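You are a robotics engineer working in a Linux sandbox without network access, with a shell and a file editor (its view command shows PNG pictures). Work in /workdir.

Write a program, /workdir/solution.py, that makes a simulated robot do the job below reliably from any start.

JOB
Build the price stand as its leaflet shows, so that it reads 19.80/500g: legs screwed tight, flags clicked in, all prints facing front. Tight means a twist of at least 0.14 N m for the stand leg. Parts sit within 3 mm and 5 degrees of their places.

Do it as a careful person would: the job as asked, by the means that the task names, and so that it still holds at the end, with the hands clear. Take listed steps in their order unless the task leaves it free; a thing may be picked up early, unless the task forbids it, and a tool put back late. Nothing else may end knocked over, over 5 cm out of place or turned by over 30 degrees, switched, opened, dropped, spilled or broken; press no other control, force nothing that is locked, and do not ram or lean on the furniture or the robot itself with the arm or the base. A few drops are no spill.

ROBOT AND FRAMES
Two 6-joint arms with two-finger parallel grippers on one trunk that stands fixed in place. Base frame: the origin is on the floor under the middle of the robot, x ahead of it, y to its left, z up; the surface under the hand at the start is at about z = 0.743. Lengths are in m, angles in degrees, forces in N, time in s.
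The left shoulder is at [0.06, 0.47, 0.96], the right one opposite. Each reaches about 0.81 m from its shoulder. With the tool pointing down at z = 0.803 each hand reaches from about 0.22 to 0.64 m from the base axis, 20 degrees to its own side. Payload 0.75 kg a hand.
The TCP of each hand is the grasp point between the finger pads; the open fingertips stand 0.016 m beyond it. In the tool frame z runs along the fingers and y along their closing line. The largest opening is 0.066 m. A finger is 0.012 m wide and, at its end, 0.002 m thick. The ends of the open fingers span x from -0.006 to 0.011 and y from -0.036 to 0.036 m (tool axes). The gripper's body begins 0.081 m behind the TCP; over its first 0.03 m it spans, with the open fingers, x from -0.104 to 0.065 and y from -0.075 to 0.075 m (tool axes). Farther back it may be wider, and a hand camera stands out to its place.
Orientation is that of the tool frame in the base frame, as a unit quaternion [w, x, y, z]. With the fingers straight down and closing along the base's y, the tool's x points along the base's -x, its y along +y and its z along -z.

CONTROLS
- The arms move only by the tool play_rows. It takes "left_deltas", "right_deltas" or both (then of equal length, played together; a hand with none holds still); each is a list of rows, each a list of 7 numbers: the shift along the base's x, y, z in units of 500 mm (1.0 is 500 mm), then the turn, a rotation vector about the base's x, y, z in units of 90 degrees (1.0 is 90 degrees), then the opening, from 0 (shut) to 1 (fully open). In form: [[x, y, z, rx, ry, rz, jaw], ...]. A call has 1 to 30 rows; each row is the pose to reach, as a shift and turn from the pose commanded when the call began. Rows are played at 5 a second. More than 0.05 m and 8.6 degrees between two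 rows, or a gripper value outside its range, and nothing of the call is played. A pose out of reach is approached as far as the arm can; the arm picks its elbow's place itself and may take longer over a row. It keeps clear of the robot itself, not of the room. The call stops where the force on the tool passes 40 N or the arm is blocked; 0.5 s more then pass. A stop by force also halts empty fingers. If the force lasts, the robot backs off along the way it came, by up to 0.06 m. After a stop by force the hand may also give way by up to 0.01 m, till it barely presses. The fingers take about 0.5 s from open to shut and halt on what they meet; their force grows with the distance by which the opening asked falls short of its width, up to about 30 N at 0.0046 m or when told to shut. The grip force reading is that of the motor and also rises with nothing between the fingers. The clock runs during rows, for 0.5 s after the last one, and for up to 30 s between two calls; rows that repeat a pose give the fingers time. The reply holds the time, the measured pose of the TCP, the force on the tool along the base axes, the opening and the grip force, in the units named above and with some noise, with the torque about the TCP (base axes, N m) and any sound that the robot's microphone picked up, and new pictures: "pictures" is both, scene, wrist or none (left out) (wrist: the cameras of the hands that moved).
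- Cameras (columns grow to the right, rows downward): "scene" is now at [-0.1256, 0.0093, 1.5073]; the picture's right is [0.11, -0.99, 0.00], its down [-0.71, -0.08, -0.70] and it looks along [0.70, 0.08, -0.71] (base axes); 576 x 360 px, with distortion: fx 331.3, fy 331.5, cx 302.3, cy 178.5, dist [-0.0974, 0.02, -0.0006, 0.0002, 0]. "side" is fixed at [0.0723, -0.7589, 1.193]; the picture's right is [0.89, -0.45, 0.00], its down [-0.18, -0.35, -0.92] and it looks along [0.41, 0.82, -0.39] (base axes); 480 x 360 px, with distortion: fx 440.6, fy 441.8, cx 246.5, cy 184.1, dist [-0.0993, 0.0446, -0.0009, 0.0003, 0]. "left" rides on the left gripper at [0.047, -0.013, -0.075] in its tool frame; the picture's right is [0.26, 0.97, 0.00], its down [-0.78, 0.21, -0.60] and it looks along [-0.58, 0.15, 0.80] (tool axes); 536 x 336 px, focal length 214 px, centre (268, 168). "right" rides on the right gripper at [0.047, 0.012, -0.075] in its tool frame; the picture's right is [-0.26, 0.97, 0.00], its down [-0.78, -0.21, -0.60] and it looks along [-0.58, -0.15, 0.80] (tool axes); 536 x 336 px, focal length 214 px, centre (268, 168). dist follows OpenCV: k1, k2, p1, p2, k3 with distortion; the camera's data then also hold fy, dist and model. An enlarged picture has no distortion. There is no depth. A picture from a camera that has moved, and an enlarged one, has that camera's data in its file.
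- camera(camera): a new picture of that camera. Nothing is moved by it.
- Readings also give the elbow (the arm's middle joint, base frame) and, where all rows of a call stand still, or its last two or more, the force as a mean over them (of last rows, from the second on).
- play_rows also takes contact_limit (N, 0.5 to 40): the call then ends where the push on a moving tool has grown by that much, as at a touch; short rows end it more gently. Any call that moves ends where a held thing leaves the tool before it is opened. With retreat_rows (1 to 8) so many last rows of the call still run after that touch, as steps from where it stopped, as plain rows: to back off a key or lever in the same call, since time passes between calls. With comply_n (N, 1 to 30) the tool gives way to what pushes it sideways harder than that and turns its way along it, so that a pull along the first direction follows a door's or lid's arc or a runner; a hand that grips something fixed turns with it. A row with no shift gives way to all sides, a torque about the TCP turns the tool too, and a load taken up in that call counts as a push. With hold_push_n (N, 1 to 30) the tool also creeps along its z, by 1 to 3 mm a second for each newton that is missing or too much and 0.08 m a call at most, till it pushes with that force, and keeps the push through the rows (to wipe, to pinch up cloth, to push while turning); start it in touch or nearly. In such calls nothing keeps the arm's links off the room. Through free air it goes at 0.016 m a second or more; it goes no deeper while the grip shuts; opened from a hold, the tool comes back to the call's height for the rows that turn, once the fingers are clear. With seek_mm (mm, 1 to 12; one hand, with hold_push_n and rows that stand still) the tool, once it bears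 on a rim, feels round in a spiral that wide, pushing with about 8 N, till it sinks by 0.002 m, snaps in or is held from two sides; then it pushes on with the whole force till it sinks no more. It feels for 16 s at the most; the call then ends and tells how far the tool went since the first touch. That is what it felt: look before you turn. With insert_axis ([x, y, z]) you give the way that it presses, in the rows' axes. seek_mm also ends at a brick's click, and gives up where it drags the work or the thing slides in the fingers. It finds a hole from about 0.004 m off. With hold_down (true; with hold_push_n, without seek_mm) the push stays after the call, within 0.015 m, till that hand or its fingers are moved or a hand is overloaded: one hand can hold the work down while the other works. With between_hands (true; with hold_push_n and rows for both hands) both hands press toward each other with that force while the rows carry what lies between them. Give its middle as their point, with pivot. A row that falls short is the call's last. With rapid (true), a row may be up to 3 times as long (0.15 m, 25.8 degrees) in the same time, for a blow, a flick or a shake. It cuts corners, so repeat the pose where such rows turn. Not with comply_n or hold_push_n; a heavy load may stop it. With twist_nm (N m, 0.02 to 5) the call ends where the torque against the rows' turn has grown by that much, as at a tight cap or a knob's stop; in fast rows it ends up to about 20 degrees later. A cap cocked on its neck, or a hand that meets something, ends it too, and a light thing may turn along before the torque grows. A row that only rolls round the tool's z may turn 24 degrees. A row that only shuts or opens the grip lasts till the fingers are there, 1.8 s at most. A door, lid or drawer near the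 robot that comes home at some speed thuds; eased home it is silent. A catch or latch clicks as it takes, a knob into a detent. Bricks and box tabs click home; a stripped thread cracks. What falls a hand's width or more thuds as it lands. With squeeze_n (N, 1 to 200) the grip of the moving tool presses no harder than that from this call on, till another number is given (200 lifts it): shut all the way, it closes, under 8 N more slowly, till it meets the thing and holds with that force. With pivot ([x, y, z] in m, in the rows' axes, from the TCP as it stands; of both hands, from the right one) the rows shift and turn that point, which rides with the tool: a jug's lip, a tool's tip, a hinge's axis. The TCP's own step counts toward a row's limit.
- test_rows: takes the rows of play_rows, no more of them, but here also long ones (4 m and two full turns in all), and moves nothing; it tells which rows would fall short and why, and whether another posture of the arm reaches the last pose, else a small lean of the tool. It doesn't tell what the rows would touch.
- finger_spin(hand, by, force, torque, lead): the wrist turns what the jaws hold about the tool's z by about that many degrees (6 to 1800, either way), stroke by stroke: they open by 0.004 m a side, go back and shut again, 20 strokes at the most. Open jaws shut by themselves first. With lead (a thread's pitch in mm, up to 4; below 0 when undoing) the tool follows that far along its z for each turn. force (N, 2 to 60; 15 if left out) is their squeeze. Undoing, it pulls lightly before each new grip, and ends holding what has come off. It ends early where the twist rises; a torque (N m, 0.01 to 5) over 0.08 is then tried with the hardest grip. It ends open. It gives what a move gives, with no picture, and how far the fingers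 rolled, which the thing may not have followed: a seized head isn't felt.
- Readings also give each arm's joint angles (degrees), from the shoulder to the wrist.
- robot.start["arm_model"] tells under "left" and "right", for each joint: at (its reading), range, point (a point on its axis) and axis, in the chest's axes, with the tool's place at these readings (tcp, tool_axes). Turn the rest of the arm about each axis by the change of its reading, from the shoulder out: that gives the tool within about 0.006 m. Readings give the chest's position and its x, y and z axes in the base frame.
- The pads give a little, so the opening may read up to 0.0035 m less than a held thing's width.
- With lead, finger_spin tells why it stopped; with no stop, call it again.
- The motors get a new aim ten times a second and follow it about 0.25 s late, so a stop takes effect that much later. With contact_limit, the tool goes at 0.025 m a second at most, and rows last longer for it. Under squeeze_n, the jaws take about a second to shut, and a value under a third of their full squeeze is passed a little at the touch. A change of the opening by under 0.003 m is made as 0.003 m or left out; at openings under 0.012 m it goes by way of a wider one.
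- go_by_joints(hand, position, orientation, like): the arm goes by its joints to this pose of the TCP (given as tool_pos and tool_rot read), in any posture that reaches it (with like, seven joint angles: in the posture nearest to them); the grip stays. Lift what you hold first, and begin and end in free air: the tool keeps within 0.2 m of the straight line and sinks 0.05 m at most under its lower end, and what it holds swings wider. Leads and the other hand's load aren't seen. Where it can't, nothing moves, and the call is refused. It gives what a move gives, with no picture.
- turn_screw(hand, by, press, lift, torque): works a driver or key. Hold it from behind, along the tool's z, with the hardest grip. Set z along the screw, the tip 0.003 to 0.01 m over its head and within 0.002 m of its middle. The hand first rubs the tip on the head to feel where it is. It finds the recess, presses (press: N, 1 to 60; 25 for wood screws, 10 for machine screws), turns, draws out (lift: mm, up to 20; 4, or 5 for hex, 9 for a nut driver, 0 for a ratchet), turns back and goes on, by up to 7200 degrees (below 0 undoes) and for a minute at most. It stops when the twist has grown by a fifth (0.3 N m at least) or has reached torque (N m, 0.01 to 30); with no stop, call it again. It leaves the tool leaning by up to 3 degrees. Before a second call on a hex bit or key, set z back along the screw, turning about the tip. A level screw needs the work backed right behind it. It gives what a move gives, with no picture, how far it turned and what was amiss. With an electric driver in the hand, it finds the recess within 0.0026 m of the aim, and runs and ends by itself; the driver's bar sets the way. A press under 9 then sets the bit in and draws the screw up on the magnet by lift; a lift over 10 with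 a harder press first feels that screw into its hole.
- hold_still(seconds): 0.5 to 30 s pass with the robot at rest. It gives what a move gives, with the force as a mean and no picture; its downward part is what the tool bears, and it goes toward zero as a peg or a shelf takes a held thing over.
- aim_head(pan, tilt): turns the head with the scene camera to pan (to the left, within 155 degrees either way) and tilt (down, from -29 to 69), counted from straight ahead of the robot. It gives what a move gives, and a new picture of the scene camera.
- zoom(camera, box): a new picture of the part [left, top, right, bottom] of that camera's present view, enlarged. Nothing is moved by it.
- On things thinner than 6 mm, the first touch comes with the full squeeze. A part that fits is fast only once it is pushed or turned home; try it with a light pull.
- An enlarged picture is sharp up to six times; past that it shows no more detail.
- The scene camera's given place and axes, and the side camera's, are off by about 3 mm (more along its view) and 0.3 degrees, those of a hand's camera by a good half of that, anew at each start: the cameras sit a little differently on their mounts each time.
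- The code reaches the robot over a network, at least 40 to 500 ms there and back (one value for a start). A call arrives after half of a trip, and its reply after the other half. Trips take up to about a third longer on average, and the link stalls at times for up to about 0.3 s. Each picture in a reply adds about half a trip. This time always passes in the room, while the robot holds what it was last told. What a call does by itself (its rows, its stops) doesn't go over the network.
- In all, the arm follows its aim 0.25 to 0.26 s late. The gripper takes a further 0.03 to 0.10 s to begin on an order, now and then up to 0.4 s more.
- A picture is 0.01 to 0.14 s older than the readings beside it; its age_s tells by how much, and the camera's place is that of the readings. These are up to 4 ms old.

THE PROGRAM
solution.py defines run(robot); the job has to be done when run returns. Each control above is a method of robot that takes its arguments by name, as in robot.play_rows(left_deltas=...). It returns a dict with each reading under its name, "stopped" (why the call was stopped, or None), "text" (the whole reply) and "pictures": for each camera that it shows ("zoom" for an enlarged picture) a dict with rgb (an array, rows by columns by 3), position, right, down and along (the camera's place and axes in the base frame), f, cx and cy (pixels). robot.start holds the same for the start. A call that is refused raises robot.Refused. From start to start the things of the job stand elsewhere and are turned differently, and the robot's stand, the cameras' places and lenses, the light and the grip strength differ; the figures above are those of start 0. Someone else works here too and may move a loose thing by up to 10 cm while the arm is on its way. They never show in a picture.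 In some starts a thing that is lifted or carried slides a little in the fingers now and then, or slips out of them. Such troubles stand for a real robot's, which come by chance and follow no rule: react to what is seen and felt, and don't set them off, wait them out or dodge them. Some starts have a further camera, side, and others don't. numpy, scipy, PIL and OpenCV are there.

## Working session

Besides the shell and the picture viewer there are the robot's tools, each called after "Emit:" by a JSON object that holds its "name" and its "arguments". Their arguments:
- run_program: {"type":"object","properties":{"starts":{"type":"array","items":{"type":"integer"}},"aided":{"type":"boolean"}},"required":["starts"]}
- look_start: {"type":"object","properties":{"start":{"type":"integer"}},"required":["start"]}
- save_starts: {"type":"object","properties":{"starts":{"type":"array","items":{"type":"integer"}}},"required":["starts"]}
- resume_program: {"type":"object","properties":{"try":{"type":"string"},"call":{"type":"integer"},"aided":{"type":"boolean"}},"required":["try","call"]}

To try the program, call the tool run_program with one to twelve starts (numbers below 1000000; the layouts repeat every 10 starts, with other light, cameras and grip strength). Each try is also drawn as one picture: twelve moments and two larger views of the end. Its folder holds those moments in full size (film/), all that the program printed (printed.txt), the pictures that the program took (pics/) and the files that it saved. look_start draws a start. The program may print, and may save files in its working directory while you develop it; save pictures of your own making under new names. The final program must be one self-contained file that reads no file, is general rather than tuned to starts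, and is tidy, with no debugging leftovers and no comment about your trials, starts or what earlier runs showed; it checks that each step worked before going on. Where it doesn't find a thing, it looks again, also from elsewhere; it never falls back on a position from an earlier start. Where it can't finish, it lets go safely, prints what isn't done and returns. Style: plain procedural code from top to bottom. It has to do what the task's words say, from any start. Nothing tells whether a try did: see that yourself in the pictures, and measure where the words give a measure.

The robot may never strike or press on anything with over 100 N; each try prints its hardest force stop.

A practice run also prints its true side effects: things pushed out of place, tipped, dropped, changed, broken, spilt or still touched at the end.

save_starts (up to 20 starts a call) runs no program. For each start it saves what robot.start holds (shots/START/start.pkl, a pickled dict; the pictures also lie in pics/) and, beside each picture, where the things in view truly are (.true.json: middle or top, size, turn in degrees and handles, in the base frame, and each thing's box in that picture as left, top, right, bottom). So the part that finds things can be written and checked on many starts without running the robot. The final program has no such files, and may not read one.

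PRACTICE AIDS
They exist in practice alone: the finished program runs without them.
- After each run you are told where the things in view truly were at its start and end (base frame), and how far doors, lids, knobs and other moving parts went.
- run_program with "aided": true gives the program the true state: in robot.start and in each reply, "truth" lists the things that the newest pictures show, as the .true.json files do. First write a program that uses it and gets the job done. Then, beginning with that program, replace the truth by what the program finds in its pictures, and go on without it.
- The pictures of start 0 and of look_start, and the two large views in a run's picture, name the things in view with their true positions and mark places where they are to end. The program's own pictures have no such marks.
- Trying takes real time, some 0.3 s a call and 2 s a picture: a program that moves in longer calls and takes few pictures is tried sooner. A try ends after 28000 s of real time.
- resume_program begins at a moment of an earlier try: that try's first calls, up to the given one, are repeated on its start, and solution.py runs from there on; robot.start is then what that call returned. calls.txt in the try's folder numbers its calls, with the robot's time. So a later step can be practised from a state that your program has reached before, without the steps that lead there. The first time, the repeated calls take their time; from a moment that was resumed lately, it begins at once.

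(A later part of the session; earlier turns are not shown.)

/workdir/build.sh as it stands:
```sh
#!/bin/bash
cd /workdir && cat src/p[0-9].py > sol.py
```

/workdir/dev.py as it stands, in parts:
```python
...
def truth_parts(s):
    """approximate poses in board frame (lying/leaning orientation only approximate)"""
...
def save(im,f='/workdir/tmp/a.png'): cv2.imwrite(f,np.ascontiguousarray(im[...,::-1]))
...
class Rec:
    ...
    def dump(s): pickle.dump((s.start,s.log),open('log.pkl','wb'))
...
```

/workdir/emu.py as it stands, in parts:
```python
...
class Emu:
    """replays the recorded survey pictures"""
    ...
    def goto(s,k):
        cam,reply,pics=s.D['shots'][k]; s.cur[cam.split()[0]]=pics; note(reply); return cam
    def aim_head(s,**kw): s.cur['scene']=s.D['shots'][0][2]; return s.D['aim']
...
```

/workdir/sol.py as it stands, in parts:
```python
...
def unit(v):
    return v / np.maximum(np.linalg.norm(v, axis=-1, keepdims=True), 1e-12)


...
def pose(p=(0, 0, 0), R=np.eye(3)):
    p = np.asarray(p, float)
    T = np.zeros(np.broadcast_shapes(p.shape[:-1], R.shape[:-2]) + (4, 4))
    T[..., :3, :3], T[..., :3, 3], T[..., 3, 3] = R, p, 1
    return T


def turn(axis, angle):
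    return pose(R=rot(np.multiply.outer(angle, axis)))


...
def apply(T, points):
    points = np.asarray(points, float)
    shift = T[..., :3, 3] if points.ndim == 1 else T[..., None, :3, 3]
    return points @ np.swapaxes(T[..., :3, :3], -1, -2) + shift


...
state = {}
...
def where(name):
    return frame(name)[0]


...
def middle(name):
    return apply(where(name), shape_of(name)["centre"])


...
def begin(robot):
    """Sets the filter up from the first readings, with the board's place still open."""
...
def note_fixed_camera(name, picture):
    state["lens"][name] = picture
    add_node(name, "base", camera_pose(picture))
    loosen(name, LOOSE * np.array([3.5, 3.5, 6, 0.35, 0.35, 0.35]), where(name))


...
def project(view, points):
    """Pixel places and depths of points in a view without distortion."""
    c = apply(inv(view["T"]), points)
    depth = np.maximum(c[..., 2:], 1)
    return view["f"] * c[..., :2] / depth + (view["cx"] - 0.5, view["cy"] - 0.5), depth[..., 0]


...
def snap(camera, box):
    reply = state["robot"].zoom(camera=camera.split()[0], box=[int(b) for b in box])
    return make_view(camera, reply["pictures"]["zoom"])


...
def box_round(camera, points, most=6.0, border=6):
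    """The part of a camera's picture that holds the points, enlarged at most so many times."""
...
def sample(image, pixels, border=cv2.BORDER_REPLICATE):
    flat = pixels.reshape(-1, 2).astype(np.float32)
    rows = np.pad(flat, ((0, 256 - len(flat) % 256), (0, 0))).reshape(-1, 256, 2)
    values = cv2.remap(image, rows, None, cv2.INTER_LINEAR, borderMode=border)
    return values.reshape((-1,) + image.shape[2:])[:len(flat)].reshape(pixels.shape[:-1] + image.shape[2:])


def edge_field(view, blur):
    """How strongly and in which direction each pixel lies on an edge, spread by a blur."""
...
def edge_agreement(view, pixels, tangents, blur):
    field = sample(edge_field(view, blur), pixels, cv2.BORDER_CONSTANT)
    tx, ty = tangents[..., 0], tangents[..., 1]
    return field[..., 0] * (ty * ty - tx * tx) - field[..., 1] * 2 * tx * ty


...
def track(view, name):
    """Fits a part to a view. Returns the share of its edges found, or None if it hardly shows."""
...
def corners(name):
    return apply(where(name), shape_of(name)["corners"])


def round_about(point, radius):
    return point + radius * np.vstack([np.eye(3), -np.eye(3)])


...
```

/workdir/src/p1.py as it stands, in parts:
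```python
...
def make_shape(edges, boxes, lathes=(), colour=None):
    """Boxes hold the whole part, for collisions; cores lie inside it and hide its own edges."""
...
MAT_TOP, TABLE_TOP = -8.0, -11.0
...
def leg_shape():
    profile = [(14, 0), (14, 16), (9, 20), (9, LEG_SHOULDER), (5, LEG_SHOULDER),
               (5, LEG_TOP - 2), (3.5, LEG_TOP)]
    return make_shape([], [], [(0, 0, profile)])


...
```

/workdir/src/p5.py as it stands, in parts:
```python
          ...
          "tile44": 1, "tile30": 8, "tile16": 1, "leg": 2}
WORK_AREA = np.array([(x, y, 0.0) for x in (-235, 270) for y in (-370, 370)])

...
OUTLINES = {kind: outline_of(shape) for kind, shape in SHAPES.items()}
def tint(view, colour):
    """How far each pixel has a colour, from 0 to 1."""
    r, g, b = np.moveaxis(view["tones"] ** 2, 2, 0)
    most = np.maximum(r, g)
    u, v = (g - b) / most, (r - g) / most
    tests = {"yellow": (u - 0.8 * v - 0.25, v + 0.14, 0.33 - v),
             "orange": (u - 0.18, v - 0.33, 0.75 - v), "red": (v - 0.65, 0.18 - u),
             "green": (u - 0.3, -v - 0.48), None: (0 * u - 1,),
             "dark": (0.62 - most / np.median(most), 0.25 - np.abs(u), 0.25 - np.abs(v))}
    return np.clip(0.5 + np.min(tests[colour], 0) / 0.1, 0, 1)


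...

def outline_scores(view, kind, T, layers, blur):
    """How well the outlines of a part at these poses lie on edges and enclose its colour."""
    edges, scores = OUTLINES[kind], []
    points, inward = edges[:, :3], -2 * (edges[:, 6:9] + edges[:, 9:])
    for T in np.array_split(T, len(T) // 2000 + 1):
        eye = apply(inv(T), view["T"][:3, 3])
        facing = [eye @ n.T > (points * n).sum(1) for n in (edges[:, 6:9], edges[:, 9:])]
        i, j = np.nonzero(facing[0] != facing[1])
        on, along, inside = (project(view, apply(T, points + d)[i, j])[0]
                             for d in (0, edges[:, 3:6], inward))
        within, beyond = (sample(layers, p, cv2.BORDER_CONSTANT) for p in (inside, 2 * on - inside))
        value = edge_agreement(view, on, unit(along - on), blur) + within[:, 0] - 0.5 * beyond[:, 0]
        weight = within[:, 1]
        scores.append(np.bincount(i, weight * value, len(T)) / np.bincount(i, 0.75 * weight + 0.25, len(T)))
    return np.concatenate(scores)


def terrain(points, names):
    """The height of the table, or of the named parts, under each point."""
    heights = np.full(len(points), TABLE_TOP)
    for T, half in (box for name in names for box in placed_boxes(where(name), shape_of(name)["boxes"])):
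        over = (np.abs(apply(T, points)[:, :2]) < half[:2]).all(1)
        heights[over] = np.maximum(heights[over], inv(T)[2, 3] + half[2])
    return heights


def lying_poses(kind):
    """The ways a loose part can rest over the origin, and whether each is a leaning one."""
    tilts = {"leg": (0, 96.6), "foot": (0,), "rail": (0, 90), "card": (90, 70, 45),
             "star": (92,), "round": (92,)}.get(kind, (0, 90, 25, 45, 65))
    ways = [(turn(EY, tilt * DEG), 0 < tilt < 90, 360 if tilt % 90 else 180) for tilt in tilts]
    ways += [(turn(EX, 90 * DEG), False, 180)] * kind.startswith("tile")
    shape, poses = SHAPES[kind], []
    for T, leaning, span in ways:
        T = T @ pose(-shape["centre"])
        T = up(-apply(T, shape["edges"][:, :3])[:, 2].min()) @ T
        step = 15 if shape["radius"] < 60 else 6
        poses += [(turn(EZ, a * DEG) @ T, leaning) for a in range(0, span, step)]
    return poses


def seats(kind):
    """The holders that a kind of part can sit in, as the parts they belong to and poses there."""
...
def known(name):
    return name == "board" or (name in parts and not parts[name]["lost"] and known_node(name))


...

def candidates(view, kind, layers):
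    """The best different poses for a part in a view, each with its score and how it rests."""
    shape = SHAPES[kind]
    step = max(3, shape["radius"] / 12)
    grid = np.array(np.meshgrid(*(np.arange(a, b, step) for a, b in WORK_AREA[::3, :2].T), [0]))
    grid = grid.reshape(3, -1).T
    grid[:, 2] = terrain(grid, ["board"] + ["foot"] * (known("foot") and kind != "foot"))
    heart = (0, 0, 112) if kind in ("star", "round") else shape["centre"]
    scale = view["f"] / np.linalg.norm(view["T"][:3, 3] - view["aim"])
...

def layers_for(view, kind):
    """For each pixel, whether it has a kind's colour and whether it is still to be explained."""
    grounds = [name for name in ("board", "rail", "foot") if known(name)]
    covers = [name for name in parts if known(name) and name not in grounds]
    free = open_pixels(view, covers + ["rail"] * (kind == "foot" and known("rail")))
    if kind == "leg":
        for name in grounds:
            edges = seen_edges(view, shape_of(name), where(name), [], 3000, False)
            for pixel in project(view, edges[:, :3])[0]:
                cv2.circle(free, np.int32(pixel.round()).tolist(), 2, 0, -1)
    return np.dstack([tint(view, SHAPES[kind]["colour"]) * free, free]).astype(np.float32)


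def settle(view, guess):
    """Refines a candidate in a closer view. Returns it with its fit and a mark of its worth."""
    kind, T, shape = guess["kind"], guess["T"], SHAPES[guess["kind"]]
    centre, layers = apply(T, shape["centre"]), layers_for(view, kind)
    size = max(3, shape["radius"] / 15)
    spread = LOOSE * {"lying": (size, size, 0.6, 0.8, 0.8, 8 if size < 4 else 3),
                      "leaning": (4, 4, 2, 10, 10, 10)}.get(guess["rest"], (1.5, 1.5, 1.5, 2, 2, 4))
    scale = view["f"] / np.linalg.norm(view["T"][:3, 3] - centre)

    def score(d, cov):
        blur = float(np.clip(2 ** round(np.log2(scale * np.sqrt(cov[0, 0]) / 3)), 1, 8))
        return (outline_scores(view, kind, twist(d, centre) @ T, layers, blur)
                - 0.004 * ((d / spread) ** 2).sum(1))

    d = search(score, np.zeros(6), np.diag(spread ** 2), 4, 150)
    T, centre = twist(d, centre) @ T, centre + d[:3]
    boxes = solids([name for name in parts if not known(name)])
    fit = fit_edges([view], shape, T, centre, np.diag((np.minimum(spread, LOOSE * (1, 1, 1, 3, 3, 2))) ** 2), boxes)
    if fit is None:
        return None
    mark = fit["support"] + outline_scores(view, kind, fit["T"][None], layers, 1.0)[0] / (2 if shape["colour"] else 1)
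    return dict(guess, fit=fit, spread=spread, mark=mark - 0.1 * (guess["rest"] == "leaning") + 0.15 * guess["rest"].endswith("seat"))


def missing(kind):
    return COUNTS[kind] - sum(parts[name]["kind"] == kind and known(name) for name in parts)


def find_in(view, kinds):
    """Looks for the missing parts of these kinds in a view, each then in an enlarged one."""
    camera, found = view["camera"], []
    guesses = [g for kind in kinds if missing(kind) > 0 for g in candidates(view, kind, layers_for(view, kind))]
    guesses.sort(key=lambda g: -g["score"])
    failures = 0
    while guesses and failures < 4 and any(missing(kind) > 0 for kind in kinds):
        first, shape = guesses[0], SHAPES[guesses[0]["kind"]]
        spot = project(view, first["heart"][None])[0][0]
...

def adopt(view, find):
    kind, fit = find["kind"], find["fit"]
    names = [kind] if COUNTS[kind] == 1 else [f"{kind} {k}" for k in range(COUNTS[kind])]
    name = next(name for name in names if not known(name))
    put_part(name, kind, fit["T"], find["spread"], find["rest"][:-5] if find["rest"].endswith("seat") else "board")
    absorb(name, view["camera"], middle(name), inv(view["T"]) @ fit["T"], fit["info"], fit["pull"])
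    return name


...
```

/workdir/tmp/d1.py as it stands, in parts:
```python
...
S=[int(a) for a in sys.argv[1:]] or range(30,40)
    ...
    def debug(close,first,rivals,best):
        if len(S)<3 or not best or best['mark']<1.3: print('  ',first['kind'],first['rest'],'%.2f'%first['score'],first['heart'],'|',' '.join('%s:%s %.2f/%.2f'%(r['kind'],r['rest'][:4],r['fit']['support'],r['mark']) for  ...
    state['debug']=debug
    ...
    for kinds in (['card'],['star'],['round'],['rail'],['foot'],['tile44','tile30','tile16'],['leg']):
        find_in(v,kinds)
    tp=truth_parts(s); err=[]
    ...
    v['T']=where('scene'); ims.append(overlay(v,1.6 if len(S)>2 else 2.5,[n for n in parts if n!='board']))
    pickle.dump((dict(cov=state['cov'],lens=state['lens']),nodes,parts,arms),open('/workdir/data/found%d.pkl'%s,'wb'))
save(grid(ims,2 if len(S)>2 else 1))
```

View /workdir/tmp/a.png

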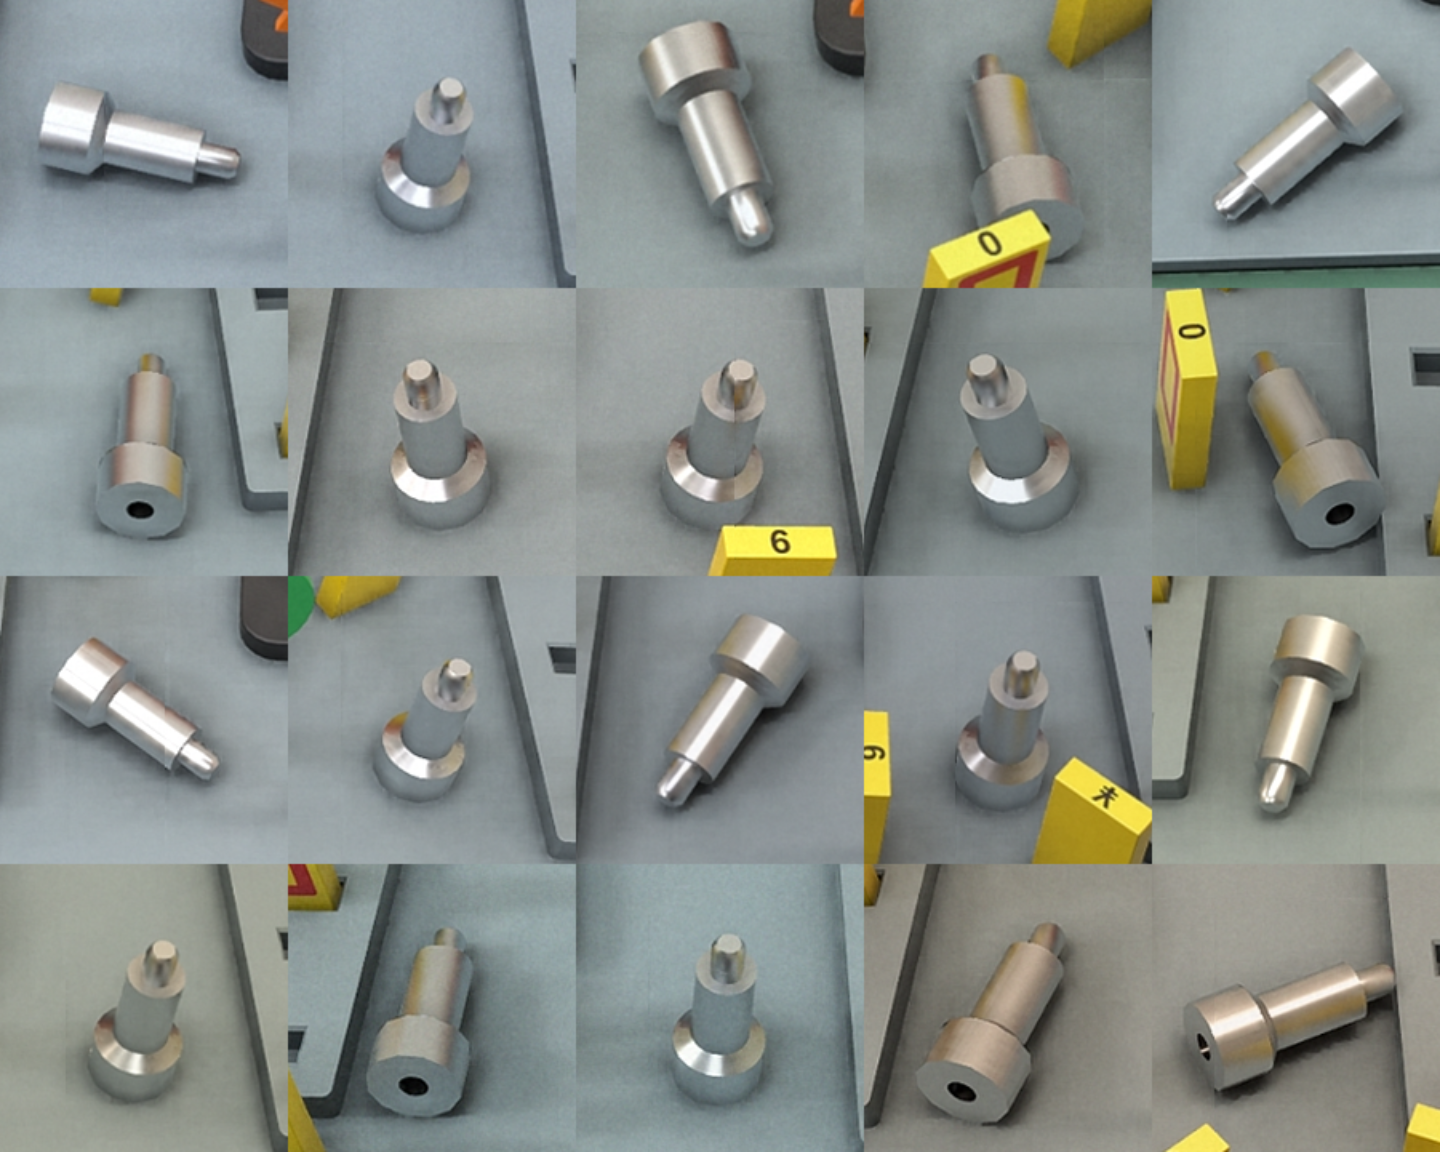

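```bash
cd /workdir && python3 - <<'E'
p='/workdir/src/p5.py'; s=open(p).read()
def rep(a,b,new):
    global s
    s=s[:s.index(a)]+new+s[s.index(b):]
rep('def outline_scores','def terrain','''def outline_scores(view, kind, T, layers, blur):
    """How well the outlines of a part at these poses lie on edges and enclose its colour."""
    edges, scores = OUTLINES[kind], []
    points, n1, n2 = edges[:, :3], edges[:, 6:9], edges[:, 9:]
    sharp = (n1 * n2).sum(1) < 0.8
    for T in np.array_split(T, len(T) // 2000 + 1):
        eye = apply(inv(T), view["T"][:3, 3])
        one, two = (eye @ n.T > (points * n).sum(1) for n in (n1, n2))
        i, j = np.nonzero((one != two) | (one & sharp))
        on, along, inside = (project(view, apply(T, points + d)[i, j])[0]
                             for d in (0, edges[:, 3:6], -2 * (n1 + n2)))
        within, beyond = (sample(layers, p, cv2.BORDER_CONSTANT) for p in (inside, 2 * on - inside))
        value = edge_agreement(view, on, unit(along - on), blur) + within[:, 0]
        value -= 0.5 * beyond[:, 0] * (one != two)[i, j]
        scores.append(np.bincount(i, within[:, 1] * value, len(T))
                      / np.bincount(i, 0.75 * within[:, 1] + 0.25, len(T)))
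    return np.concatenate(scores)


''')
rep('def candidates','def layers_for','''def heart_of(kind):
    """The point in the midst of a part's colour."""
    return np.array((0, 0, 112.0)) if kind in ("star", "round") else SHAPES[kind]["centre"]


def pixels_per_mm(view, point):
    return view["f"] / np.linalg.norm(view["T"][:3, 3] - point, axis=-1)


def candidates(view, kind, aim, reach):
    """The best different poses for a part that shows within a reach of a point in the view."""
    shape, layers, scale = SHAPES[kind], layers_for(view, kind), pixels_per_mm(view, aim)
    step = max(3, shape["radius"] / 12)
    grid = np.meshgrid(*(np.arange(a, b, step) for a, b in WORK_AREA[::3, :2].T), 0)
    grid = np.reshape(grid, (3, -1)).T
    grid[:, 2] = terrain(grid, ["board"] + ["foot"] * known("foot"))
    ray = unit(aim - view["T"][:3, 3])
    grid = grid[np.linalg.norm(np.cross(grid - aim, ray), axis=1) < reach + shape["radius"]]
    busy = 5 * scale * np.linalg.norm(edge_field(view, 0), axis=2) * layers[..., 1]
    seeds = cv2.GaussianBlur(layers[..., 0] if shape["colour"] else busy, (0, 0), 3 * scale)
    poses = [where(parent) @ T for parent, T in seats(kind)]
    rests = [parent for parent, _ in seats(kind)]
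    for T, rest in lying_poses(kind):
        shows = sample(seeds, project(view, grid + apply(T, heart_of(kind)))[0], cv2.BORDER_CONSTANT) > 0.4
        poses += list(pose(grid[shows]) @ T)
        rests += [rest] * shows.sum()
    poses, rests = np.reshape(poses, (-1, 4, 4)), np.array(rests)
    near = np.linalg.norm(np.cross(apply(poses, heart_of(kind)) - aim, ray), axis=1) < reach
    if not near.any():
        return []
    poses, rests = poses[near], rests[near]
    scores = outline_scores(view, kind, poses, layers, round(max(1, step * scale / 2.5), 1))
    scores += np.array([BONUS.get(rest, 0.25) for rest in rests]) * (1 if shape["colour"] else 0.3)
    scores -= 0.1 * (poses[:, 2, 3] < 0) * (terrain(poses[:, :3, 3], ["board"]) < MAT_TOP)
    order, best = np.argsort(-scores)[:8000], []
    poses, rests, scores = poses[order], rests[order], scores[order]
    hearts, axes = apply(poses, heart_of(kind)), np.abs(poses[:, :3, :3])
    left = np.ones(len(order), bool)
    while left.any() and len(best) < 80:
        k = left.argmax()
        best.append(dict(kind=kind, T=poses[k], score=scores[k], rest=str(rests[k]), heart=hearts[k]))
        left &= ((np.linalg.norm(hearts - hearts[k], axis=1) > 4 * step) | (rests != rests[k])
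                 | ((np.abs(axes - axes[k]).max((1, 2)) > 0.4) & (reach < 200)))
    return best


''')
s=s.replace('''    ways = [(turn(EY, tilt * DEG), 0 < tilt < 90, 360 if tilt % 90 else 180) for tilt in tilts]
    ways += [(turn(EX, 90 * DEG), False, 180)] * kind.startswith("tile")''','''    ways = [(turn(EY, tilt * DEG), "leaning" if 0 < tilt < 90 else "lying", 360 if tilt % 90 else 180)
            for tilt in tilts]
    ways += [(turn(EX, 90 * DEG), "lying", 180)] * kind.startswith("tile")''').replace('T, leaning, span in ways','T, rest, span in ways').replace('@ T, leaning) for a','@ T, rest) for a')
s=s.replace('WORK_AREA = ','BONUS = {"lying": 0.0, "leaning": -0.1}\nWORK_AREA = ')
s=s.replace('mark=mark - 0.1 * (guess["rest"] == "leaning") + 0.15 * guess["rest"].endswith("seat"))','mark=mark + BONUS.get(guess["rest"], 0.15))')
s=s.replace('find["rest"][:-5] if find["rest"].endswith("seat") else "board"','"board" if find["rest"] in BONUS else find["rest"]')
rep('def find_in','def adopt','''def find_in(view, kinds, aim):
    """Looks for the missing parts of these kinds in a view, and at each likely spot closely."""
    def best_first(view, aim, reach):
        guesses = [g for kind in kinds if missing(kind) for g in candidates(view, kind, aim, reach)]
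        return sorted(guesses, key=lambda g: -g["score"])

    camera, tried, failures = view["camera"], [], 0
    for spot in best_first(view, aim, 1000):
        kind, shape = spot["kind"], SHAPES[spot["kind"]]
        pixel = project(view, spot["heart"][None])[0]
        reach = 0.6 * shape["radius"]
        if any(np.linalg.norm(pixel - old) < reach * pixels_per_mm(view, spot["heart"]) for old in tried):
            continue
        if failures > 5 or spot["score"] < (0.5 if shape["colour"] else 0.2) or not any(map(missing, kinds)):
            break
        if tried and sample(layers_for(view, kind), pixel)[0, 1] < 0.5 and shape["colour"]:
            continue
        tried.append(pixel)
        close = snap(camera, box_round(camera, round_about(apply(spot["T"], shape["centre"]), shape["radius"] + 15)))
        rivals = best_first(close, spot["heart"], reach)
        rivals = [settle(close, g) for k, g in enumerate(rivals) if k < 4 or (g["rest"] not in BONUS and g["score"] > max(rivals[0]["score"] - 0.4, 0.6))]
        rivals = [r for r in rivals if r]
        best = max(rivals, key=lambda r: r["mark"], default=None)
        state["debug"](close, spot, rivals, best)
        if best and best["fit"]["support"] > 0.65 and best["mark"] > (1.3 if shape["colour"] else 1.15):
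            adopt(close, best)
        else:
            failures += 1


''')
open(p,'w').write(s)
p='/workdir/tmp/d1.py'; s=open(p).read()
s=s.replace("find_in(v,kinds)","find_in(v,kinds,np.zeros(3))").replace("best['mark']<1.3","best['mark']<1.55")
open(p,'w').write(s)
E
./py tmp/d1.py | cut -c1-200
```

```text
30 board 0.8403547671840355 [-4.13 -1.58 -5.63] [-0.    0.    0.02] 0.7s
   card leaning 1.18 [163.1   -0.33  37.96] | card:lean 0.53/0.68 card:boar 0.98/1.52 card:lean 0.59/0.79 card:lean 0.53/0.77
   leg lying 0.29 [261.07 119.87   1.12] | leg:lyin 0.57/0.90 leg:lyin 0.54/0.84 leg:lyin 0.52/0.79 leg:lyin 0.52/0.75
   leg lying 0.28 [ -98.58 -156.07   31.5 ] | leg:lyin 0.94/1.52 leg:lyin 0.91/1.49 leg:lyin 0.92/1.47 leg:lyin 0.53/0.82
   leg lying 0.28 [ 233.17 -121.96    1.12] | leg:lyin 0.56/0.74 leg:lyin 0.46/0.67 leg:lyin 0.54/0.71 leg:lyin 0.47/0.65
   leg lying 0.28 [161.86 309.     1.12] | leg:lyin 0.59/0.79 leg:lyin 0.48/0.70 leg:lyin 0.54/0.76 leg:lyin 0.53/0.71
   leg lying 0.27 [133.95 336.9    1.12] | leg:lyin 0.59/0.77 leg:lyin 0.50/0.70 leg:lyin 0.58/0.78 leg:lyin 0.52/0.68
   leg lying 0.26 [133.95 119.87  12.12] | leg:lyin 0.66/0.82 leg:lyin 0.53/0.65 leg:lyin 0.42/0.57 leg:lyin 0.51/0.65
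   leg lying 0.25 [130.85 364.81   1.12] | leg:lyin 0.54/0.72 leg:lyin 0.52/0.70 leg:lyin 0.52/0.67 leg:lyin 0.54/0.73
   rail 0, yuan 1, one 0, nine 1, point 2, eight 0, zero 126, weight 3, card 4, leg L 293, leg R 1, star 1, round 1, five 3, three 4, foot 0, seven 4 | missing ['tile30', 'leg'] 31.9s 27
31 board 0.8675213675213675 [-1.45 -3.61 -2.26] [0.   0.   0.02] 0.7s
   card leaning 1.13 [163.1   -0.33  37.96] | card:boar 0.99/1.50 card:lean 0.85/1.00 card:lean 0.73/0.89 card:lean 0.66/0.86
   leg lying 0.30 [161.86 309.     1.12] | leg:lyin 0.53/0.74 leg:lyin 0.55/0.74 leg:lyin 0.57/0.74 leg:lyin 0.50/0.69
   leg lying 0.26 [133.95 336.9    1.12] | leg:lyin 0.55/0.76 leg:lyin 0.48/0.66 leg:lyin 0.41/0.57 leg:lyin 0.47/0.62
   leg lying 0.25 [ -86.18 -149.87   12.12] | leg:lyin 0.80/1.21 leg:lyin 0.48/0.67 leg:lyin 0.54/0.72 leg:lyin 0.36/0.48
   leg lying 0.25 [233.17 119.87   1.12] | leg:lyin 0.48/0.70 leg:lyin 0.38/0.53 leg:lyin 0.38/0.55 leg:lyin 0.49/0.68
   leg lying 0.25 [ 261.07 -125.06    1.12] | leg:lyin 0.41/0.60 leg:lyin 0.52/0.75 leg:lyin 0.53/0.67 leg:lyin 0.36/0.52
   leg lying 0.25 [ 155.66 -357.6     1.12] | leg:lyin 0.39/0.55 leg:lyin 0.27/0.38 leg:lyin 0.34/0.47 leg:lyin 0.29/0.40
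   leg lying 0.25 [137.06 361.71   1.12] | leg:lyin 0.52/0.71 leg:lyin 0.47/0.63 leg:lyin 0.45/0.61 leg:lyin 0.36/0.50
   rail 0, yuan 1, one 0, nine 2, point 4, eight 2, zero 1, weight 2, card 4, leg L 280, leg R 1, star 2, round 1, three 3, foot 0, seven 2, five 3 | missing ['leg'] 31.9s 28
32 board 0.8627450980392157 [-4.04 -3.83  1.65] [ 0.    0.   -0.23] 0.7s
   card leaning 1.17 [125.19  18.62  45.96] | card:boar 0.99/1.55 card:lean 0.63/0.80 card:lean 0.67/0.89 card:lean 0.62/0.92
   tile16 board 1.60 [ 116. -225.   29.] | tile30:lyin 0.52/0.94 tile30:lyin 0.52/0.93 tile30:lyin 0.49/0.92 tile30:lyin 0.50/0.99
   tile16 lying 0.98 [   5. -175.    8.] | tile30:lyin 0.51/0.78 tile30:lyin 0.52/0.79 tile30:lyin 0.53/0.72 tile30:lean 0.56/0.84
   leg lying 0.33 [-110.98 -165.37   12.12] | leg:lyin 0.86/1.32 leg:lyin 0.51/0.82 leg:lyin 0.51/0.82 leg:lyin 0.52/0.82
   leg lying 0.28 [257.97 126.07   1.12] | leg:lyin 0.59/0.90 leg:lyin 0.47/0.73 leg:lyin 0.56/0.86 leg:lyin 0.34/0.66
   leg lying 0.28 [158.76 271.8    4.12] | leg:lyin 0.56/0.78 leg:lyin 0.44/0.61 leg:lyin 0.45/0.64 leg:lyin 0.44/0.61
   leg lying 0.27 [161.86 309.     1.12] | leg:lyin 0.47/0.67 leg:lyin 0.47/0.68 leg:lyin 0.47/0.68 leg:lyin 0.56/0.78
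   leg lying 0.26 [226.97 318.3    1.12] | leg:lyin 0.50/0.70 leg:lyin 0.53/0.74 leg:lyin 0.45/0.65 leg:lyin 0.51/0.66
   leg lying 0.26 [230.07 361.71   1.12] | leg:lyin 0.54/0.79 leg:lyin 0.47/0.64 leg:lyin 0.51/0.69 leg:lyin 0.51/0.67
   leg lying 0.25 [152.56 346.21   1.12] | leg:lyin 0.56/0.73 leg:lyin 0.41/0.58 leg:lyin 0.48/0.68 leg:lyin 0.49/0.73
   rail 0, yuan 1, one 1, nine 97, point 171, eight 0, zero 1, weight 3, card 4, leg L 304, leg R 1, star 1, round 1, five 2, foot 1, three 3, seven 3 | missing ['tile30', 'leg'] 33.9s 29
33 board 0.8494623655913979 [-4.11  5.59 -0.46] [-0.   0.  -0.4] 0.8s
   leg lying 0.30 [161.86 309.     1.12] | leg:lyin 0.54/0.77 leg:lyin 0.57/0.75 leg:lyin 0.57/0.75 leg:lyin 0.52/0.70
   leg lying 0.29 [  62.64 -314.19    1.12] | leg:lyin 0.62/0.85 leg:lyin 0.47/0.66 leg:lyin 0.45/0.69 leg:lyin 0.45/0.68
   leg lying 0.29 [-98.58 153.98  31.5 ] | leg:lyin 0.91/1.50 leg:lyin 0.90/1.49 leg:lyin 0.92/1.53 leg:lyin 0.52/0.81
   leg lying 0.28 [133.95 336.9    1.12] | leg:lyin 0.56/0.76 leg:lyin 0.59/0.79 leg:lyin 0.52/0.72 leg:lyin 0.51/0.65
   leg lying 0.27 [-45.87 318.3    1.12] | leg:lyin 0.48/0.65 leg:lyin 0.48/0.67 leg:lyin 0.54/0.65 leg:lyin 0.46/0.58
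   leg lying 0.26 [267.27 122.97   1.12] | leg:lyin 0.49/0.73 leg:lyin 0.42/0.58 leg:lyin 0.46/0.62 leg:lyin 0.39/0.57
   leg lying 0.26 [226.97 318.3    1.12] | leg:lyin 0.55/0.75 leg:lyin 0.42/0.56 leg:lyin 0.43/0.56 leg:lyin 0.55/0.73
   rail 0, yuan 2, one 0, nine 1, point 2, eight 1, zero 1, weight 2, card 4, leg L 1, leg R 310, star 1, round 1, three 2, foot 1, five 3, seven 2 | missing ['leg'] 35.9s 28
34 board 0.8376068376068376 [-2.83 -3.91 -3.39] [0.   0.   0.02] 0.7s
   leg lying 0.41 [ -83.08 -174.67   12.12] | leg:lyin 0.86/1.41 leg:lyin 0.41/0.63 leg:lyin 0.45/0.66 leg:lyin 0.44/0.67
   leg lying 0.28 [230.07 361.71   1.12] | leg:lyin 0.45/0.69 leg:lyin 0.50/0.73 leg:lyin 0.46/0.63 leg:lyin 0.50/0.67
   leg lying 0.28 [226.97 318.3    1.12] | leg:lyin 0.61/0.85 leg:lyin 0.40/0.60 leg:lyin 0.57/0.77 leg:lyin 0.51/0.71
   leg lying 0.27 [-98.58 157.08  31.5 ] | leg:lyin 0.89/1.51 leg:lyin 0.90/1.47 leg:lyin 0.90/1.48 leg:lyin 0.61/0.92
   rail 1, yuan 1, one 1, nine 3, point 3, eight 2, zero 1, weight 3, card 4, leg L 1, leg R 1, star 1, round 1, five 2, foot 1, seven 2, three 3 | missing [] 31.9s 25
35 board 0.832967032967033 [-0.69  8.17  1.29] [ 0.    0.   -0.03] 0.7s
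   card leaning 1.22 [163.1   -0.33  37.96] | card:boar 0.98/1.53 card:lean 0.74/1.01 card:lean 0.62/0.79 card:lean 0.64/0.96
   leg lying 0.29 [-101.68  160.18   12.12] | leg:lyin 0.81/1.27 leg:lyin 0.57/0.83 leg:lyin 0.45/0.69 leg:lyin 0.43/0.62
   leg lying 0.29 [161.86 309.     1.12] | leg:lyin 0.44/0.64 leg:lyin 0.52/0.78 leg:lyin 0.55/0.76 leg:lyin 0.55/0.73
   leg lying 0.27 [133.95 336.9    1.12] | leg:lyin 0.55/0.76 leg:lyin 0.45/0.64 leg:lyin 0.53/0.69 leg:lyin 0.58/0.77
   leg lying 0.26 [ -76.88 -304.89    1.12] | leg:lyin 0.49/0.72 leg:lyin 0.38/0.58 leg:lyin 0.37/0.57 leg:lyin 0.46/0.61
   leg lying 0.26 [ 155.66 -363.8     1.12] | leg:lyin 0.41/0.63 leg:lyin 0.34/0.51 leg:lyin 0.23/0.35 leg:lyin 0.24/0.34
   leg lying 0.25 [  81.25 -366.9     1.12] | leg:lyin 0.48/0.66 leg:lyin 0.29/0.46 leg:lyin 0.39/0.59 leg:lyin 0.27/0.40
   leg lying 0.25 [233.17 355.51   1.12] | leg:lyin 0.49/0.74 leg:lyin 0.49/0.67 leg:lyin 0.55/0.76 leg:lyin 0.48/0.64
   rail 1, yuan 1, one 5, nine 6, point 2, eight 0, zero 1, weight 2, card 3, leg L 1, leg R 298, star 1, round 1, five 2, three 3, foot 1, seven 3 | missing ['leg'] 35.0s 28
36 board 0.8627450980392157 [-1.36  1.67 -5.15] [-0.    0.    0.12] 0.7s
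   card leaning 1.15 [163.1   -0.33  37.96] | card:lean 0.71/1.09 card:boar 0.99/1.54 card:lean 0.66/1.05 card:lean 0.61/0.73
   tile30 leaning 1.16 [ 167.   -322.     12.33] | tile30:lyin 0.77/1.45 tile30:lean 0.61/0.98 tile30:lean 0.49/0.97 tile30:lean 0.58/0.91
   leg lying 0.32 [ -98.58 -156.07   31.5 ] | leg:lyin 0.93/1.51 leg:lyin 0.88/1.46 leg:lyin 0.92/1.48 leg:lyin 0.58/0.89
   leg lying 0.30 [161.86 309.     1.12] | leg:lyin 0.53/0.75 leg:lyin 0.51/0.72 leg:lyin 0.48/0.69 leg:lyin 0.53/0.70
   leg lying 0.27 [133.95 336.9    1.12] | leg:lyin 0.52/0.72 leg:lyin 0.53/0.71 leg:lyin 0.52/0.72 leg:lyin 0.55/0.72
   leg lying 0.25 [257.97 364.81   1.12] | leg:lyin 0.50/0.76 leg:lyin 0.49/0.66 leg:lyin 0.45/0.62 leg:lyin 0.46/0.65
   leg lying 0.24 [230.07 321.4    1.12] | leg:lyin 0.40/0.59 leg:lyin 0.49/0.69 leg:lyin 0.44/0.64 leg:lyin 0.49/0.67
   leg lying 0.24 [236.27 119.87   1.12] | leg:lyin 0.58/0.87 leg:lyin 0.44/0.62 leg:lyin 0.36/0.51 leg:lyin 0.53/0.71
   leg lying 0.23 [137.06 361.71   1.12] | leg:lyin 0.52/0.71 leg:lyin 0.50/0.70 leg:lyin 0.49/0.67 leg:lyin 0.49/0.64
   rail 1, yuan 1, one 12, nine 0, point 2, eight 0, zero 1, weight 2, card 3, leg L 309, leg R 1, star 1, round 1, foot 0, three 3, seven 3, five 3 | missing ['leg'] 32.1s 28
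37 board 0.7831858407079646 [-4.    2.72  3.8 ] [ 0.   -0.   -0.09] 0.7s
   leg lying 0.28 [-110.98  163.28   12.12] | leg:lyin 0.88/1.44 leg:lyin 0.34/0.48 leg:lyin 0.32/0.49 leg:lyin 0.51/0.64
   leg lying 0.28 [202.16 358.61   1.12] | leg:lyin 0.54/0.77 leg:lyin 0.55/0.76 leg:lyin 0.41/0.59 leg:lyin 0.55/0.76
   leg lying 0.26 [133.95 315.2    1.12] | leg:lyin 0.51/0.70 leg:lyin 0.54/0.71 leg:lyin 0.60/0.75 leg:lyin 0.54/0.74
   leg lying 0.26 [195.96 296.6    1.12] | leg:lyin 0.56/0.75 leg:lyin 0.58/0.79 leg:lyin 0.58/0.77 leg:lyin 0.49/0.69
   leg lying 0.25 [230.07 116.77   1.12] | leg:lyin 0.55/0.73 leg:lyin 0.46/0.65 leg:lyin 0.46/0.72 leg:lyin 0.31/0.47
   leg lying 0.25 [121.55 367.91   1.12] | leg:lyin 0.65/0.91 leg:lyin 0.41/0.58 leg:lyin 0.52/0.70 leg:lyin 0.47/0.62
   leg lying 0.24 [133.95 340.01   1.12] | leg:lyin 0.44/0.61 leg:lyin 0.55/0.73 leg:lyin 0.46/0.61 leg:lyin 0.45/0.62
   rail 1, yuan 1, one 2, nine 1, point 2, eight 1, zero 5, weight 2, card 4, leg L 1, leg R 318, star 1, round 1, three 3, five 2, foot 1, seven 2 | missing ['leg'] 37.0s 28
38 board 0.8608695652173913 [-4.68  5.91 -2.35] [-0.   -0.   -0.07] 0.8s
   leg lying 0.40 [-101.68  169.48   12.12] | leg:lyin 0.90/1.47 leg:lyin 0.49/0.68 leg:lyin 0.50/0.67 leg:lyin 0.49/0.67
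   leg lying 0.32 [254.87 132.27   1.12] | leg:lyin 0.68/1.02 leg:lyin 0.53/0.76 leg:lyin 0.53/0.68 leg:lyin 0.55/0.85
   leg lying 0.28 [226.97 318.3    1.12] | leg:lyin 0.57/0.81 leg:lyin 0.64/0.87 leg:lyin 0.57/0.75 leg:lyin 0.55/0.72
   leg lying 0.27 [ -98.58 -156.07   31.5 ] | leg:lyin 0.91/1.48 leg:lyin 0.90/1.45 leg:lyin 0.89/1.43 leg:lyin 0.54/0.83
   rail 2, yuan 1, one 0, nine 1, point 1, eight 0, zero 2, weight 2, card 4, leg L 1, leg R 1, star 1, round 1, five 1, foot 1, seven 3, three 3 | missing [] 37.9s 25
39 board 0.841541755888651 [-4.63  3.26 -5.38] [-0.   -0.   -0.04] 0.8s
   leg lying 0.37 [-101.68  160.18   12.12] | leg:lyin 0.90/1.53 leg:lyin 0.51/0.74 leg:lyin 0.50/0.66 leg:lyin 0.44/0.58
   leg lying 0.31 [ -83.08 -165.37   12.12] | leg:lyin 0.83/1.34 leg:lyin 0.42/0.60 leg:lyin 0.48/0.66 leg:lyin 0.40/0.48
   rail 0, yuan 1, one 1, nine 1, point 2, eight 1, zero 1, weight 3, card 2, leg L 1, leg R 1, star 1, round 1, five 1, three 4, foot 1, seven 3 | missing [] 31.1s 23
```

```bash
cd /workdir && python3 - <<'E'
p='/workdir/src/p5.py'; s=open(p).read()
def rep(a,b,new):
    global s
    s=s[:s.index(a)]+new+s[s.index(b):]
s=s.replace('None: (0 * u - 1,),','"steel": (0 * u - 0.02, 0.1 - np.hypot(u, v) / 2),')
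s=s.replace('''layers[..., 0] if shape["colour"] else busy''','''busy if kind == "leg" else layers[..., 0]''')
s=s.replace(''' * (1 if shape["colour"] else 0.3)''',''' * (0.3 if kind == "leg" else 1)''')
s=s.replace('''    scores -= 0.1 * (poses[:, 2, 3] < 0) * (terrain(poses[:, :3, 3], ["board"]) < MAT_TOP)\n''','''    scores += 0.012 * np.minimum(terrain(apply(poses, shape["centre"]), ["board"]), 0)\n''')
s=s.replace('''    scores -= 0.1 * (poses[:, 2, 3] < 0) * (terrain(poses[:, :3, 3], ["board"]) < MAT_TOP)\n''','')
s=s.replace('''/ (2 if shape["colour"] else 1)''','''/ (1.2 if kind == "leg" else 2)
    hull = cv2.convexHull(np.float32(project(view, apply(fit["T"], shape["corners"]))[0]))''')
s=s.replace('''mark=mark + BONUS''','''area=cv2.contourArea(hull), mark=mark + BONUS''')
rep('        rivals = best_first(close','        state["debug"]','''        rivals = best_first(close, spot["heart"], reach)
        rivals = [g for k, g in enumerate(rivals) if k < 3 or (g["score"] > rivals[0]["score"] - 0.35 and (
            g["kind"], g["rest"]) not in [(r["kind"], r["rest"]) for r in rivals[:k]])]
        rivals = [r for r in (settle(close, g) for g in rivals) if r]
        best = max(rivals, key=lambda r: r["mark"] + 0.3 * np.log(r["area"]), default=None)
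''')
s=s.replace('''failures > 5 or spot["score"] < (0.5 if shape["colour"] else 0.2) or''','''failures > 7 or spot["score"] < (0.25 if kind == "leg" else 0.5) or''')
s=s.replace(''' < 0.5 and shape["colour"]:''',''' < 0.5 and kind != "leg":''')
s=s.replace('''(1.3 if shape["colour"] else 1.15)''','''1.25''')
open(p,'w').write(s)
p='/workdir/src/p1.py'; s=open(p).read()
s=s.replace("return make_shape([], [], [(0, 0, profile)])",'return make_shape([], [], [(0, 0, profile)], "steel")')
open(p,'w').write(s)
p='/workdir/tmp/d1.py'; s=open(p).read()
s=s.replace("if len(S)<3 or not best or best['mark']<1.55","if len(S)<3 or not best or best['mark']<1.4").replace("'/workdir/data/found","'/workdir/data/found").replace("save(grid(ims,2 if len(S)>2 else 1))","save(grid(ims,2 if len(S)>2 else 1),'/workdir/tmp/a%d.png'%S[0])")
open(p,'w').write(s)
E
./build.sh; (./py tmp/d1.py 30 31 32 33 34 > tmp/o1.txt & sleep 1; ./py tmp/d1.py 35 36 37 38 39 > tmp/o2.txt; wait); cat tmp/o1.txt tmp/o2.txt | cut -c1-200
```

```text
30 board 0.8403547671840355 [-4.13 -1.58 -5.63] [-0.    0.    0.02] 0.7s
   leg lying 0.44 [133.95 122.97  12.12] | leg:lyin 0.66/0.96 leg:lyin 0.86/1.19 leg:lyin 0.64/0.97
   leg lying 0.41 [ 62.64 116.77  12.12] | leg:lyin 0.62/0.93 leg:lyin 0.66/0.94 leg:lyin 0.43/0.67
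   leg lying 0.40 [65.74 20.66 12.12] | leg:lyin 0.61/0.85 leg:lyin 0.57/0.83
   leg lying 0.39 [  65.74 -115.76   12.12] | leg:lyin 0.59/0.90 leg:lyin 0.54/0.83 leg:lyin 0.55/0.81
   leg lying 0.39 [-104.78  138.48   12.12] | leg:lyin 0.81/1.32 leg:lyin 0.41/0.67 leg:lyin 0.37/0.60
   rail 0, yuan 1, one 0, nine 1, point 2, eight 1, zero 126, weight 3, card 4, leg L 1, leg R 1, star 1, round 1, five 3, three 3, foot 0, seven 3 | missing ['tile30'] 32.4s 26
31 board 0.8669527896995708 [-1.51 -3.65 -2.19] [0.   0.   0.03] 0.8s
   leg lying 0.44 [ 65.74 116.77  12.12] | leg:lyin 0.60/0.91
   leg lying 0.41 [-117.18  129.17   31.5 ] | leg:lyin 0.40/0.67 leg:lyin 0.42/0.70 leg:lyin 0.39/0.67
   leg lying 0.40 [ -86.18 -149.87   12.12] | leg:lyin 0.81/1.28 leg:lyin 0.49/0.82 leg:lyin 0.42/0.70
   rail 1, yuan 1, one 0, nine 2, point 3, eight 1, zero 1, weight 2, card 4, leg L 1, leg R 1, star 1, round 2, three 3, foot 0, seven 3, five 2 | missing [] 37.4s 25
32 board 0.8555798687089715 [-4.09 -4.01  1.5 ] [ 0.    0.   -0.23] 0.8s
   leg lying 0.50 [-110.98 -165.37   12.12] | leg:lyin 0.86/1.38 leg:lyin 0.50/0.91 leg:lyin 0.51/0.92
   leg lying 0.42 [  65.74 -118.86   12.12] | leg:lyin 0.60/0.91 leg:lyin 0.44/0.63
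   leg lying 0.40 [-126.48  135.37   12.12] | leg:lyin 0.86/1.36 leg:lyin 0.39/0.63 leg:lyin 0.41/0.66
   rail 1, yuan 1, one 1, nine 1, point 2, eight 0, zero 1, weight 3, card 4, leg L 1, leg R 1, star 1, round 1, five 2, foot 1, three 4, seven 3 | missing [] 38.6s 24
33 board 0.8509719222462203 [-4.24  5.63 -0.42] [-0.   0.  -0.4] 0.9s
   rail 0, yuan 1, one 5, nine 1, point 2, eight 1, zero 1, weight 2, card 3, leg L 1, leg R 1, star 1, round 1, three 2, foot 0, five 2, seven 2 | missing [] 38.8s 23
34 board 0.841541755888651 [-2.95 -3.89 -3.1 ] [0.   0.   0.03] 0.9s
   rail 0, yuan 1, one 1, nine 3, point 2, eight 1, zero 1, weight 4, card 4, leg L 1, leg R 1, star 1, round 1, five 2, foot 1, seven 2, three 4 | missing [] 36.7s 23
35 board 0.828125 [-0.55  8.05  1.22] [ 0.    0.   -0.04] 0.8s
   leg lying 0.51 [-101.68  160.18   12.12] | leg:lyin 0.56/0.95 leg:lyin 0.81/1.35 leg:lyin 0.44/0.82
   leg lying 0.43 [-55.17 178.78  31.5 ] | leg:lyin 0.36/0.72 leg:lyin 0.46/0.80 leg:lyin 0.44/0.78
   leg lying 0.41 [ 65.74 147.78  12.12] | leg:lyin 0.36/0.70 leg:lyin 0.36/0.72 leg:lyin 0.41/0.68
   rail 0, yuan 1, one 1, nine 6, point 3, eight 1, zero 1, weight 3, card 4, leg L 1, leg R 1, star 1, round 1, five 2, three 4, foot 1, seven 3 | missing [] 34.4s 25
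36 board 0.8605664488017429 [-1.31  1.73 -5.24] [-0.    0.    0.12] 0.8s
   leg lying 0.42 [  62.64 -118.86   12.12] | leg:lyin 0.49/0.83 leg:lyin 0.31/0.61 leg:lyin 0.40/0.66
   leg lying 0.41 [-117.18 -137.47   12.12] | leg:lyin 0.49/0.83 leg:lyin 0.49/0.76 leg:lyin 0.48/0.55
   leg lying 0.40 [-92.38 150.88  12.12] | leg:lyin 0.83/1.38 leg:lyin 0.39/0.65 leg:lyin 0.38/0.66
   rail 0, yuan 1, one 13, nine 0, point 2, eight 1, zero 1, weight 3, card 3, leg L 1, leg R 1, star 2, round 1, foot 1, three 3, seven 3, five 3 | missing [] 35.4s 25
37 board 0.7853982300884956 [-3.79  2.73  3.4 ] [ 0.   -0.   -0.09] 0.9s
   leg lying 0.44 [ 81.25 181.88  12.12] | leg:lyin 0.52/0.86 leg:lyin 0.58/0.97 leg:lyin 0.46/0.75
   leg lying 0.43 [  37.84 -128.16   12.12] | leg:lyin 0.73/1.04 leg:lyin 0.45/0.70 leg:lyin 0.41/0.66
   rail 1, yuan 1, one 2, nine 0, point 3, eight 1, zero 5, weight 3, card 3, leg L 1, leg R 1, star 1, round 1, three 3, five 3, foot 0, seven 2 | missing [] 42.0s 25
38 board 0.8583877995642701 [-4.63  5.94 -2.22] [-0.   -0.   -0.07] 1.0s
   rail 2, yuan 1, one 0, nine 0, point 1, eight 0, zero 3, weight 3, card 3, leg L 1, leg R 1, star 1, round 1, five 2, foot 1, seven 3, three 3 | missing [] 42.9s 23
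39 board 0.8506493506493507 [-4.63  3.3  -5.27] [-0.   -0.   -0.03] 0.9s
   rail 0, yuan 1, one 1, nine 1, point 2, eight 2, zero 1, weight 3, card 4, leg L 1, leg R 1, star 1, round 2, five 2, three 2, foot 1, seven 3 | missing [] 36.7s 23
```

```bash
cd /workdir && cat > tmp/d4.py <<'E'
from emu import *
def load(s):
    e=Emu(s); begin(e); note_fixed_camera('scene',e.aim_head()['pictures']['scene']); e.goto(0)
    st,no,pa,ar=pickle.load(open('/workdir/data/found%d.pkl'%s,'rb')); state.update(st)
    for a,b in ((nodes,no),(parts,pa),(arms,ar)): a.clear(); a.update(b)
    return e
if __name__=='__main__':
  FL=[np.eye(4),turn(EZ,np.pi),turn(EY,np.pi),turn(EX,np.pi)]
  rows={}
  for s in range(30,40):
    e=load(s); tp=truth_parts(s)
    for n in [n for n in parts if n.startswith('tile')]:
        id=min(tp,key=lambda m:np.linalg.norm(apply(tp[m][1],SHAPES[tp[m][0]]['centre'])-middle(n)))
        v=snap('scene',box_round('scene',corners(n))); fit=track(v,n); T=fit['T']; w=float(parts[n]['kind'][4:])
        eye=apply(inv(T),v['T'][:3,3]); out=[]
        if eye[0]>0: T=T@FL[1]
        if apply(inv(T),v['T'][:3,3])[2]<0: T=T@FL[3]
        y=-np.arange(-w/2,w/2,0.25)-0.125
        top=np.stack(np.broadcast_arrays(-np.arange(-5,5,0.25)[:,None]-0.125,y[None],28),-1); fr=np.stack(np.broadcast_arrays(-5,y[None],-np.arange(-28,28,0.25)[:,None]-0.125),-1)
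        im=np.vstack([sample(v['rgb'],project(v,apply(T,g.reshape(-1,3)))[0]).reshape(g.shape) for g in (top,fr)])
        rows.setdefault(id,{})[s]=im
  pickle.dump(rows,open('/workdir/data/faces.pkl','wb'))
  ims=[np.pad(rows[k].get(s,np.zeros((264,120,3),np.uint8)),((2,2),(2,2),(0,0))) for k in('yuan','one','nine','eight','zero') for s in range(30,40)]
  ims2=[np.pad(rows[k][s],((2,2),(2,2),(0,0))) for k in('three','five','seven','point','weight') for s in (31,34)]
  a=grid(ims,10); b=np.hstack(ims2); save(grid([a,b],1)[:a.shape[0]+b.shape[0]])
E
./py tmp/d4.py
```

```text
(no output)
```

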